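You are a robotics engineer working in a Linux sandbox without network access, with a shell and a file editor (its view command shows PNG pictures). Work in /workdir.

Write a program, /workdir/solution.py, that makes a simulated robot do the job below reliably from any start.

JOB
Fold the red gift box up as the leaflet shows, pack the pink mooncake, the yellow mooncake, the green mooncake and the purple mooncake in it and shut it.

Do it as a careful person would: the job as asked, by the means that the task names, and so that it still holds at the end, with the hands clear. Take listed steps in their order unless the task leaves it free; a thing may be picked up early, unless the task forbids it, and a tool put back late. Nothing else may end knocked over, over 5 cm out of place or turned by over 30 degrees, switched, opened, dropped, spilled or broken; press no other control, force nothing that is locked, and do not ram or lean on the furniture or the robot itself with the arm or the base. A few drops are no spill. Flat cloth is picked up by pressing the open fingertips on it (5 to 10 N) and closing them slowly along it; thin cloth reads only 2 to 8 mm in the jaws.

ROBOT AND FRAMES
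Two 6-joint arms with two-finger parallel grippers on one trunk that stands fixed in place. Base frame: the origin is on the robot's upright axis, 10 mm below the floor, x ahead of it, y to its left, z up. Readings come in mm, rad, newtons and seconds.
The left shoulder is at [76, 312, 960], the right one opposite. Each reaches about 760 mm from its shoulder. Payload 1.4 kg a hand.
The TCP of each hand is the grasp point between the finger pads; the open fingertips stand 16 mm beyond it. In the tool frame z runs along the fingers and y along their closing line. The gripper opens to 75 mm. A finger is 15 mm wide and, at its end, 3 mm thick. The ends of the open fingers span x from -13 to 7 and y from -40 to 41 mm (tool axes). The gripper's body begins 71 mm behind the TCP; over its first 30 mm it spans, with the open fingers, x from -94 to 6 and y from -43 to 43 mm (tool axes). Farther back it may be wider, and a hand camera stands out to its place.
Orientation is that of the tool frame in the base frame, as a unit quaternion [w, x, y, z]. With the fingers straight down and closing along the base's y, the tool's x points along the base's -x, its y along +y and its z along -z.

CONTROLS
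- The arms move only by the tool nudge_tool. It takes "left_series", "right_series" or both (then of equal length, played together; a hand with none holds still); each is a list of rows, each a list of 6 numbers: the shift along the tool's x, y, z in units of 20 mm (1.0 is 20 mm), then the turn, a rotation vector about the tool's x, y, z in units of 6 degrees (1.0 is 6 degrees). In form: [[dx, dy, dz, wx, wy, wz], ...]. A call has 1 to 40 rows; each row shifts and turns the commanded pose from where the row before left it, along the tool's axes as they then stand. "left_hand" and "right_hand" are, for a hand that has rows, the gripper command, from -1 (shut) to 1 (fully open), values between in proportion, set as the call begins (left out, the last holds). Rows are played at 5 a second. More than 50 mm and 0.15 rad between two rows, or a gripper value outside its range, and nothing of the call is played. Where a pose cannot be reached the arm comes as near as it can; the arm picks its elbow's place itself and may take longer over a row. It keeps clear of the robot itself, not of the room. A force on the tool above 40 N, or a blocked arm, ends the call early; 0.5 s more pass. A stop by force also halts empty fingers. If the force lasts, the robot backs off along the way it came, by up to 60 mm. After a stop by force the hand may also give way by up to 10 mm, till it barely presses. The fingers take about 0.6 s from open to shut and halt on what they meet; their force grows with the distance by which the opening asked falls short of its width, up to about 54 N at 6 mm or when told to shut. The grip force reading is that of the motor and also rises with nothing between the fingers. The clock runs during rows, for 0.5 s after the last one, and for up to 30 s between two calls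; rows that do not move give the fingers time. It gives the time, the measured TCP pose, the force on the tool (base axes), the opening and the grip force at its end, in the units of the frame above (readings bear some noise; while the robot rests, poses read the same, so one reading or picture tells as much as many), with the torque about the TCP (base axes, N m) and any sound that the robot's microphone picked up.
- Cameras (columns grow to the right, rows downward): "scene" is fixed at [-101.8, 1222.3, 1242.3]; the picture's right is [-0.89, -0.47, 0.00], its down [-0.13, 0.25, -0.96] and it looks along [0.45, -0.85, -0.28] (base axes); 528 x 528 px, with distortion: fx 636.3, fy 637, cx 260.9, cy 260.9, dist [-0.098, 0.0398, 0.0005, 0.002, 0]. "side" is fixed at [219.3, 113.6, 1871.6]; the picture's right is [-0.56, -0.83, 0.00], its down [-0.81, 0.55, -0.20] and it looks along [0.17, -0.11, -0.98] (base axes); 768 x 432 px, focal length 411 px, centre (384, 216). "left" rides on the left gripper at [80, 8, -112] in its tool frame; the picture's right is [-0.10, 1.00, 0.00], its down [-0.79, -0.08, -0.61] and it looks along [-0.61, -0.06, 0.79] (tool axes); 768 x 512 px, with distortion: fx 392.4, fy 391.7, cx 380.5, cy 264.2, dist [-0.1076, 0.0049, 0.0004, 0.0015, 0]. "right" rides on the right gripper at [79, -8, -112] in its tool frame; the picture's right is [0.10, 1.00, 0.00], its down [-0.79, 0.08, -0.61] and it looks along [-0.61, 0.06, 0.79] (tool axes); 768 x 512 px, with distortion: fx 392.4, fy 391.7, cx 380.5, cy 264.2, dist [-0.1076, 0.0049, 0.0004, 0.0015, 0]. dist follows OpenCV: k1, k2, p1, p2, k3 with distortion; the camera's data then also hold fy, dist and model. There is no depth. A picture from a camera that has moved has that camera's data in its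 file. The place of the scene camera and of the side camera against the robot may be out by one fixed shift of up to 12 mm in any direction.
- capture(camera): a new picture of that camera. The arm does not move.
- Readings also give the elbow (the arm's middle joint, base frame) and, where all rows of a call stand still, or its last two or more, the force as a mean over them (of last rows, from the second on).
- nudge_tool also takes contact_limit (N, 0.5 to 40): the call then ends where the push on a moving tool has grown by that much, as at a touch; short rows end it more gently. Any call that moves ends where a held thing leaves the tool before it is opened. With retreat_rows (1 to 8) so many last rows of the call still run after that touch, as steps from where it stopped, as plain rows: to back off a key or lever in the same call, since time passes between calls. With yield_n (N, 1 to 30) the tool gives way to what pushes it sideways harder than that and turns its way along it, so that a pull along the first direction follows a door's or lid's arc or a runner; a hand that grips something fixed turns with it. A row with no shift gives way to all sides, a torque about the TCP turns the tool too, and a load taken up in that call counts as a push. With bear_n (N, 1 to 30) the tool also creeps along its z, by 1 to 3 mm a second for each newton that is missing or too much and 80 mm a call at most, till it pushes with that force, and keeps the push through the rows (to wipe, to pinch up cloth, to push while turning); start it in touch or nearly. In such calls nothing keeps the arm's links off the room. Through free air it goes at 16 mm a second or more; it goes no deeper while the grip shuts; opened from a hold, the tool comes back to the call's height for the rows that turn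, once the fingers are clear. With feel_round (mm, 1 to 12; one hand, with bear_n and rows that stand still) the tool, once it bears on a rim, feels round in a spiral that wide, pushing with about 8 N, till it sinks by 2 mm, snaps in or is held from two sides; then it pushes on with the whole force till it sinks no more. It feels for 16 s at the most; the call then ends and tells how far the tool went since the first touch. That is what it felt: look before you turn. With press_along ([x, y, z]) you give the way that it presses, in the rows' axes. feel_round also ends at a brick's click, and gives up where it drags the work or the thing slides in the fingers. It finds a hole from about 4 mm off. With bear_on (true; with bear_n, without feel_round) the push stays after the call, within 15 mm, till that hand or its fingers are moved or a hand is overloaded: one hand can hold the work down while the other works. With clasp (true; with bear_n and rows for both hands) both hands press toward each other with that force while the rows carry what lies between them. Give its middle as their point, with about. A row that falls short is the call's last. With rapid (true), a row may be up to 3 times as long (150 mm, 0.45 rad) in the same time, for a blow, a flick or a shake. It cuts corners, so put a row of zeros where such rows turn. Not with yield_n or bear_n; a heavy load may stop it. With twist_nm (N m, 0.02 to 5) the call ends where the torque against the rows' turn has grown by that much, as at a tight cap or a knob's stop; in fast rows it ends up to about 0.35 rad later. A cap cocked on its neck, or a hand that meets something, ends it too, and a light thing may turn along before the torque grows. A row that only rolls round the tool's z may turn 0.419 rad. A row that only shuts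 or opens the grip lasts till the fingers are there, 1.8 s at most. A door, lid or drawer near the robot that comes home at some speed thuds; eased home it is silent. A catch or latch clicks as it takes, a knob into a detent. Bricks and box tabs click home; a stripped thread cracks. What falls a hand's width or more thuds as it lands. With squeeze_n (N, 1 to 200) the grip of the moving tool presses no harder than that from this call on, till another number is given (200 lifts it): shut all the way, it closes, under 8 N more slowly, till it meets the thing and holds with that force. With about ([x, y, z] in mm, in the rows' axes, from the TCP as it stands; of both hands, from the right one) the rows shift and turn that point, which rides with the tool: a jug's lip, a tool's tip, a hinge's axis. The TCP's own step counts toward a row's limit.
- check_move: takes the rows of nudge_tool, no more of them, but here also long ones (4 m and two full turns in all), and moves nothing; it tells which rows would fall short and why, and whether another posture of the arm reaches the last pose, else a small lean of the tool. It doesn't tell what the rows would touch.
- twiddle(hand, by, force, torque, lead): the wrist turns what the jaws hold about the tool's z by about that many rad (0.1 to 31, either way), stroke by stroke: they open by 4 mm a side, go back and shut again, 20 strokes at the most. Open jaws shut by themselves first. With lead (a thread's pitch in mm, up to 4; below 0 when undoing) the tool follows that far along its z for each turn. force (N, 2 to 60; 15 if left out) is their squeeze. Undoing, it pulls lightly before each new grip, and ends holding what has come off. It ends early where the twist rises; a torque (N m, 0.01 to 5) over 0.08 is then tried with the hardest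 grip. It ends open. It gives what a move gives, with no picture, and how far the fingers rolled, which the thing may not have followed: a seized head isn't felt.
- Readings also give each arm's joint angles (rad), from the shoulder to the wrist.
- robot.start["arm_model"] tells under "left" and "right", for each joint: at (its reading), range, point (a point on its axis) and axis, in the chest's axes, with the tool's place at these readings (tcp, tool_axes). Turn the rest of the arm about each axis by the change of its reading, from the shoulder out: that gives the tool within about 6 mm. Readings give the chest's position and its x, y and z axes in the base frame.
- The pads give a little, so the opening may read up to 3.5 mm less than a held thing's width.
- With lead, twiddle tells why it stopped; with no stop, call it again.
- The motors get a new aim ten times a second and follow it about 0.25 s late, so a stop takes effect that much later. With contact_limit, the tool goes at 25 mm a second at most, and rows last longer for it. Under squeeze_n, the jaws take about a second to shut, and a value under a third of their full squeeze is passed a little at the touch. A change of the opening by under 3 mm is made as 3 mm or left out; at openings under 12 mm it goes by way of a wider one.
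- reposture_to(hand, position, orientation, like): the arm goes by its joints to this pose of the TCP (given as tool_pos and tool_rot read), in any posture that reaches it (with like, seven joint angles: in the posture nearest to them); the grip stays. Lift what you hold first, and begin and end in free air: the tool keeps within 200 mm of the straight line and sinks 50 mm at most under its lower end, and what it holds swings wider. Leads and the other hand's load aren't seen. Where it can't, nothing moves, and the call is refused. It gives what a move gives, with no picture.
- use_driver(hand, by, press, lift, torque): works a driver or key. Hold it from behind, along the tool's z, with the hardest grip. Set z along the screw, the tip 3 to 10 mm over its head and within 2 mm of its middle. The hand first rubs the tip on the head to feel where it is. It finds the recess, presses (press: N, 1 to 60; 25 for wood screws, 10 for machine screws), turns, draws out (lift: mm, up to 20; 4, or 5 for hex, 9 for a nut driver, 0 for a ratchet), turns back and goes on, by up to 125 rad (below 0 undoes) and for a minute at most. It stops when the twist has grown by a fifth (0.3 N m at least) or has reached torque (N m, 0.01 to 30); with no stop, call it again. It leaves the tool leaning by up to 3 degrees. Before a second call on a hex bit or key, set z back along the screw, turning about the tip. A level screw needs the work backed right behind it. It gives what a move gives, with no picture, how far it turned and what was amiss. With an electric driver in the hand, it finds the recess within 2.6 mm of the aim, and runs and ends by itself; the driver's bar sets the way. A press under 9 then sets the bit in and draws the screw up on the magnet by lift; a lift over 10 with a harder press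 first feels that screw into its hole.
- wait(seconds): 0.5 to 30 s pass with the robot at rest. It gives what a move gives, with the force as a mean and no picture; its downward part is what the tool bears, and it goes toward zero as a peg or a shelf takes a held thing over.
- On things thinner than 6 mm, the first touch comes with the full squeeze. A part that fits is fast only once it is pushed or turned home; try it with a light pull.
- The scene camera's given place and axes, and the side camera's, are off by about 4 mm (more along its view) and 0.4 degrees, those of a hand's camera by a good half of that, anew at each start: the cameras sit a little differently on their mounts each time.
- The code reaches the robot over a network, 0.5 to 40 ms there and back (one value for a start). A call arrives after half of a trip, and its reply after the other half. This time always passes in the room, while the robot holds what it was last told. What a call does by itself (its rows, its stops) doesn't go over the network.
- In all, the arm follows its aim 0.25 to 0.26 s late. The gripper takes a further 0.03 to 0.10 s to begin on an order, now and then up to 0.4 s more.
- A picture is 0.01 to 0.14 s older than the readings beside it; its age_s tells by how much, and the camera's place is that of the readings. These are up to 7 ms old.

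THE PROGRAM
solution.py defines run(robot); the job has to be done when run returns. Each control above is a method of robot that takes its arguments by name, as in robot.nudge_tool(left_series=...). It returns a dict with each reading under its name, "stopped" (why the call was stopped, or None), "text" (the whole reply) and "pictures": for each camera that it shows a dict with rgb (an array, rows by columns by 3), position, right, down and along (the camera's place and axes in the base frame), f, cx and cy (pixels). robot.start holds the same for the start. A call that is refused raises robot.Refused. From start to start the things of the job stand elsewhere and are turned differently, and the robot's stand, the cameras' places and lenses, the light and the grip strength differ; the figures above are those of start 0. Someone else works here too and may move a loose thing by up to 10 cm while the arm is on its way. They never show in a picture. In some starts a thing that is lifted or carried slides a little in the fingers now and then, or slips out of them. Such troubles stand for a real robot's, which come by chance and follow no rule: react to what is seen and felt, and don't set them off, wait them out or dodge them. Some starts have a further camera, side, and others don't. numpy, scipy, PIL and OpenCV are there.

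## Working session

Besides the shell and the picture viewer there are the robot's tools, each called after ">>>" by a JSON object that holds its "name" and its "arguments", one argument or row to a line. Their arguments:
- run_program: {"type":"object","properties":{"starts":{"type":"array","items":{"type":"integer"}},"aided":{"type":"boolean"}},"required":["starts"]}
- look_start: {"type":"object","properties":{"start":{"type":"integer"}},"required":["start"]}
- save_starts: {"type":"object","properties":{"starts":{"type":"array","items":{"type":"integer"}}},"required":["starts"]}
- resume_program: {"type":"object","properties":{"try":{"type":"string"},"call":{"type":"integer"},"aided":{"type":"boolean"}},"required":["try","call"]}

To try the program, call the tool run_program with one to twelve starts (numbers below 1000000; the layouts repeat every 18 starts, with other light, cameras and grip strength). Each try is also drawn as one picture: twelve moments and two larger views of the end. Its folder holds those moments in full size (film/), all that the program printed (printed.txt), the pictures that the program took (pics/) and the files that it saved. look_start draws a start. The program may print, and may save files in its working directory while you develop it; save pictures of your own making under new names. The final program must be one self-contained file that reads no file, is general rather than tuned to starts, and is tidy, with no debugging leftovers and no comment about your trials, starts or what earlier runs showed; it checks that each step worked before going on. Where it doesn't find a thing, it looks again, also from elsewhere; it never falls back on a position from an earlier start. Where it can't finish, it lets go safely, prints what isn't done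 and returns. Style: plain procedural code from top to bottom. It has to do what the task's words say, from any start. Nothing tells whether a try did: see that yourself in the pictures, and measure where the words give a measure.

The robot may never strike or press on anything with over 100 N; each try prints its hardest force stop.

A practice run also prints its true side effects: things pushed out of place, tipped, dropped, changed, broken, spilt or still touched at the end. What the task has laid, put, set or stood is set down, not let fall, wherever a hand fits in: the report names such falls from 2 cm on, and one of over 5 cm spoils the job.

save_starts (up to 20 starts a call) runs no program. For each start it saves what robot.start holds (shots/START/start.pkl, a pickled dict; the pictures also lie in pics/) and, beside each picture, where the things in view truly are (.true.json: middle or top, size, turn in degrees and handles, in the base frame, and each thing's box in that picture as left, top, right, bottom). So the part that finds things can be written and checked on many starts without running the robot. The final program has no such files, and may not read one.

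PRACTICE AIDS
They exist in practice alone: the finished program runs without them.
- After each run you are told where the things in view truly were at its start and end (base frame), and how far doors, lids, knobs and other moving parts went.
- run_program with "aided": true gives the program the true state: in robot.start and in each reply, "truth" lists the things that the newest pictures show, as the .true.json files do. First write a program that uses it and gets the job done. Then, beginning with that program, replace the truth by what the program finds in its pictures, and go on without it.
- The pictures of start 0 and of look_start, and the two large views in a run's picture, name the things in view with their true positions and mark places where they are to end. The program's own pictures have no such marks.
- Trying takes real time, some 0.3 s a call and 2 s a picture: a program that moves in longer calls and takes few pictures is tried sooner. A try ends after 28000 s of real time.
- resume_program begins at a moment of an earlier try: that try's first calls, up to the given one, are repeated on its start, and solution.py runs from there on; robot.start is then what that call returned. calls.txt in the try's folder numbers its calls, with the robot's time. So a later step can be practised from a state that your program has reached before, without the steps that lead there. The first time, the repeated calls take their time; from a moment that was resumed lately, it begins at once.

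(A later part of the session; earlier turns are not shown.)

View /workdir/v/sheet.png

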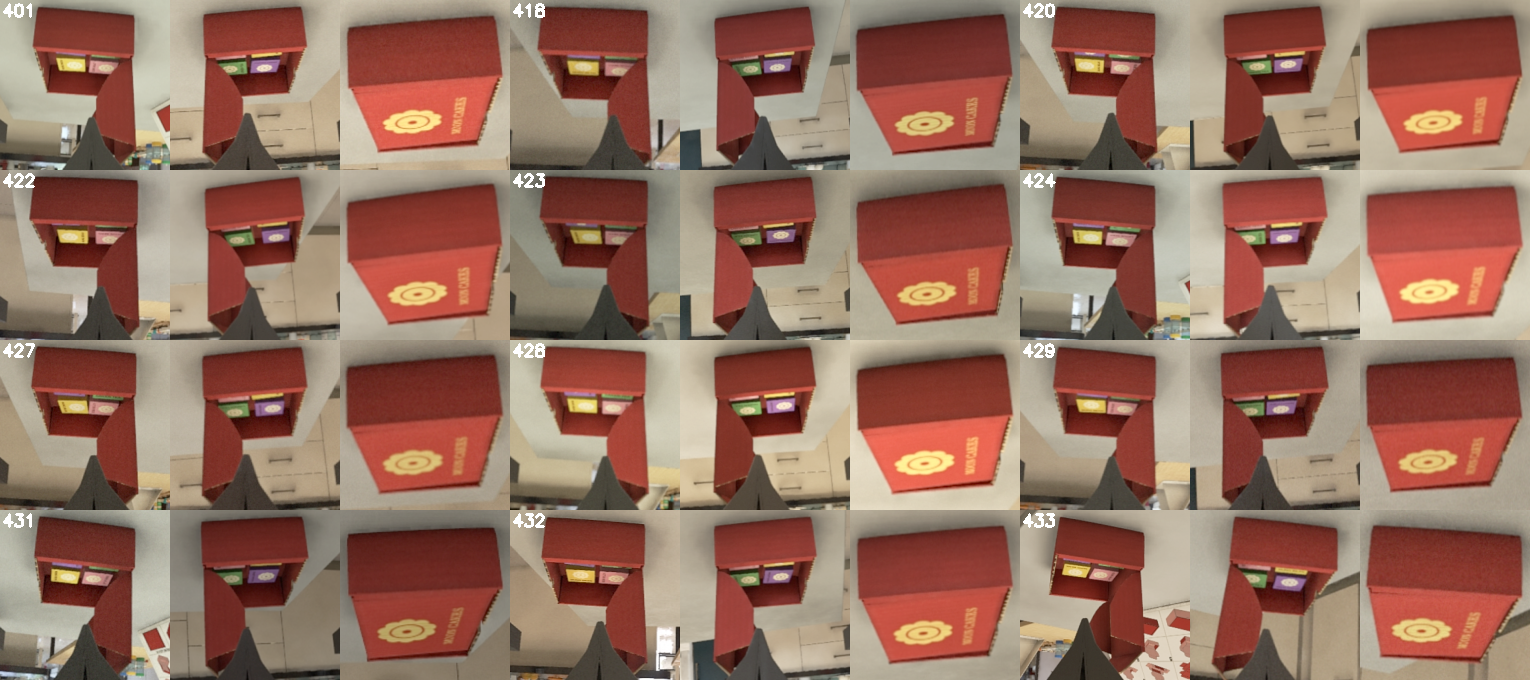

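```bash
cd /workdir && for d in runs/106*; do echo "== $d"; ls $d | tr '\n' ' '; echo; tail -n 5 $d/printed.txt; done
```

```text
== runs/106_start401
calls.txt film film.png pics printed.txt solution.py 
The box is folded, packed and shut.
== runs/106_start418
calls.txt film film.png pics printed.txt solution.py 
The box is folded, packed and shut.
== runs/106_start420
calls.txt film film.png pics printed.txt solution.py 
The box is folded, packed and shut.
== runs/106_start422
calls.txt film film.png pics printed.txt solution.py 
The box is folded, packed and shut.
== runs/106_start423
calls.txt film film.png pics printed.txt solution.py 
The box is folded, packed and shut.
== runs/106_start424
calls.txt film film.png pics printed.txt solution.py 
The box is folded, packed and shut.
== runs/106_start427
calls.txt film film.png pics printed.txt solution.py 
Trouble: the pink mooncake slipped out of the fingers
The box is folded, packed and shut.
== runs/106_start428
calls.txt film film.png pics printed.txt solution.py 
Trouble: the green mooncake slipped out of the fingers
The box is folded, packed and shut.
== runs/106_start429
calls.txt film film.png pics printed.txt solution.py 
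The box is folded, packed and shut.
== runs/106_start431
calls.txt film film.png pics printed.txt solution.py 
The box is folded, packed and shut.
== runs/106_start432
calls.txt film film.png pics printed.txt solution.py 
The box is folded, packed and shut.
== runs/106_start433
calls.txt film film.png pics printed.txt solution.py 
The box is folded, packed and shut.
```

View /workdir/runs/106_start427/film.png

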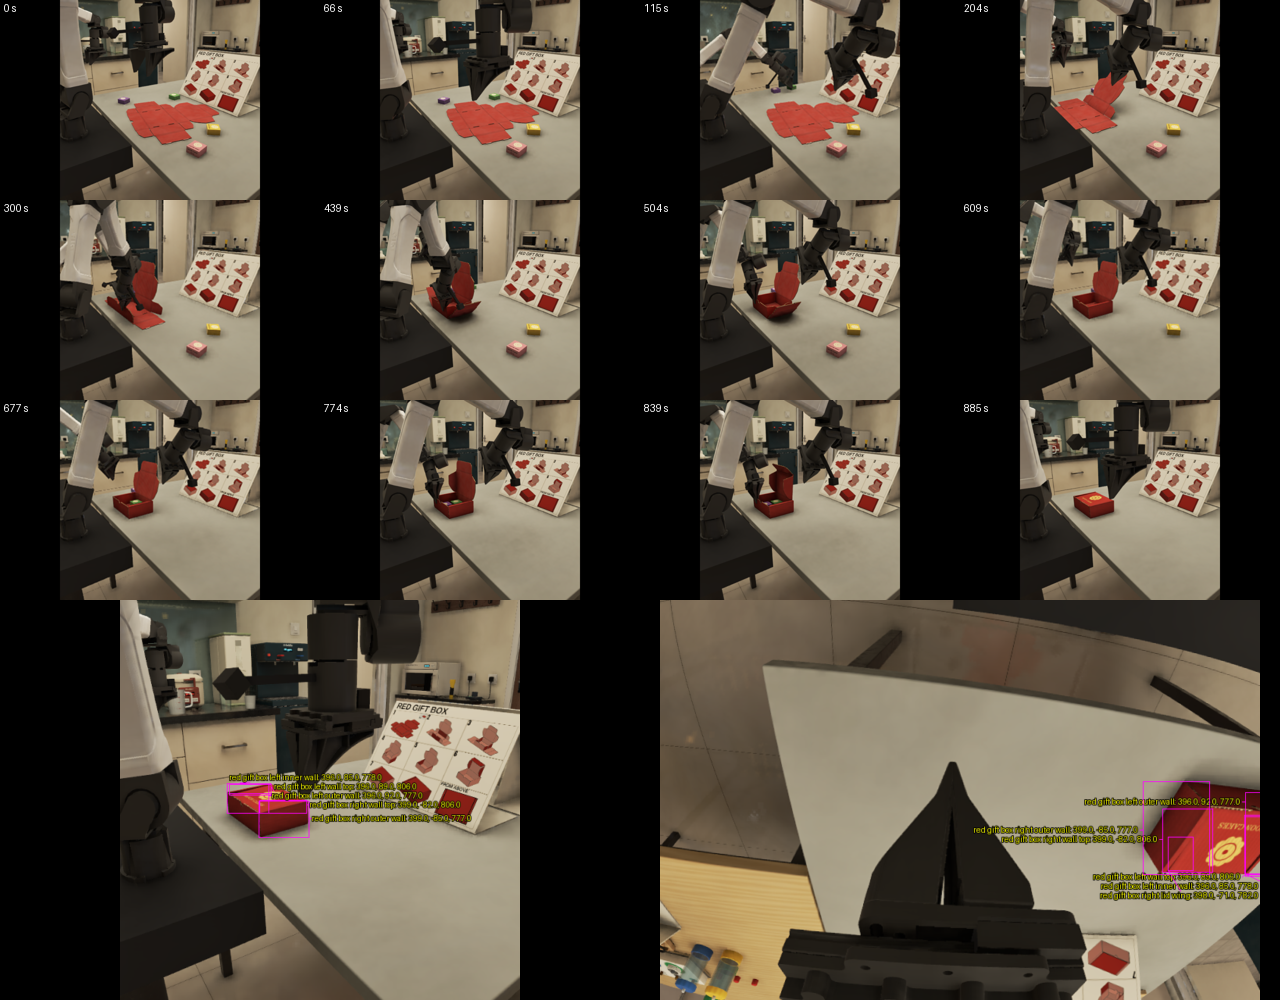

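View /workdir/runs/106_start428/film.png

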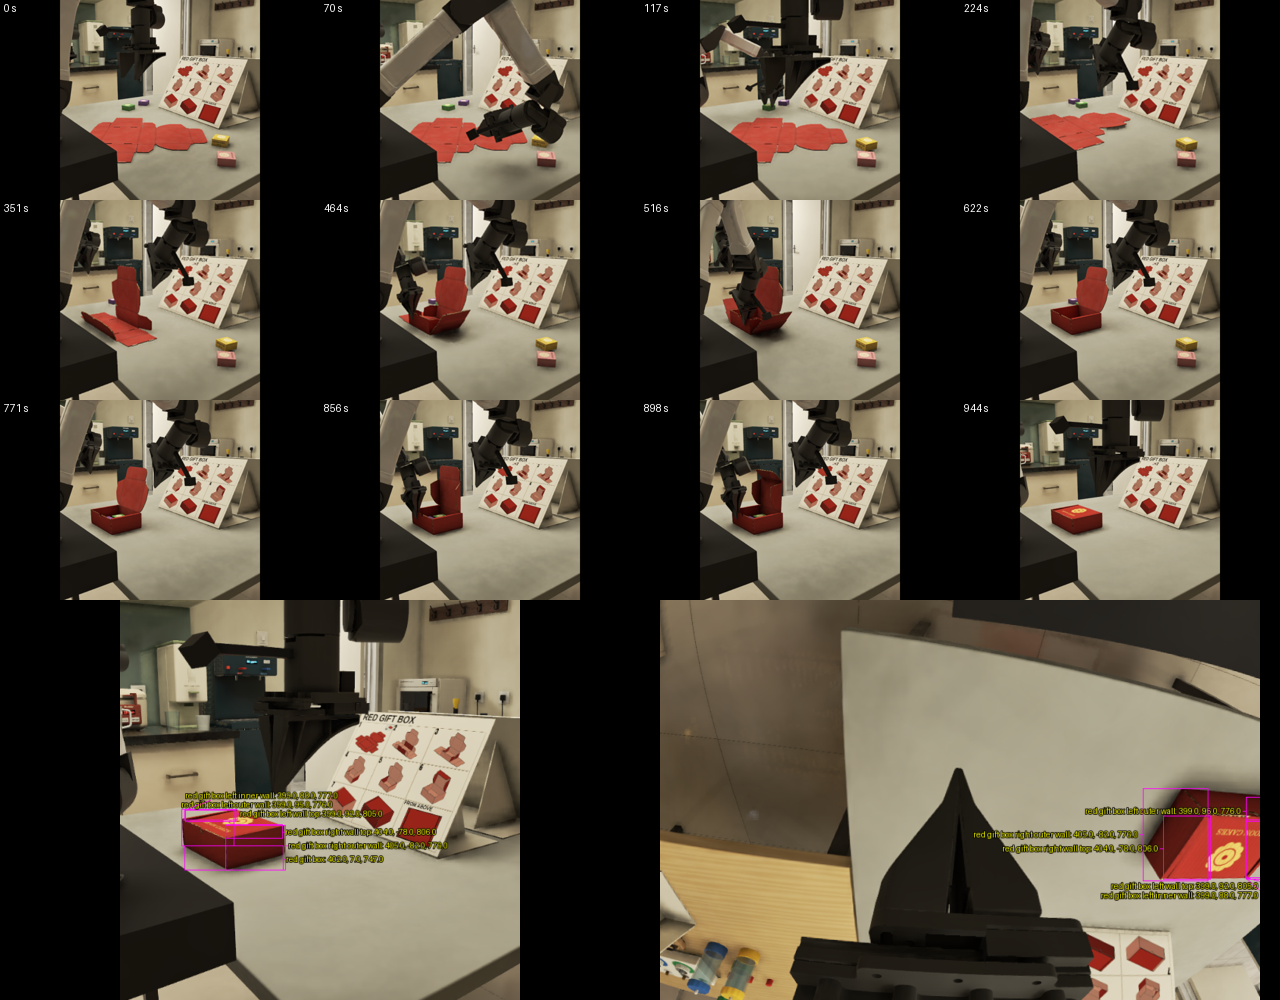

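```bash
cd /workdir && python3 -m py_compile solution.py && echo compiles; grep -nE "open\(|imread|imwrite|pickle|truth|np\.load|np\.save" solution.py; grep -nE "^(import|from) " solution.py; for d in runs/105* runs/106*; do cmp -s $d/solution.py solution.py || echo "differs $d"; done; echo checked
```

```text
compiles
9:from itertools import product
11:import cv2
12:import numpy as np
13:from scipy.ndimage import map_coordinates
14:from scipy.optimize import least_squares
15:from scipy.spatial.transform import Rotation
checked
```

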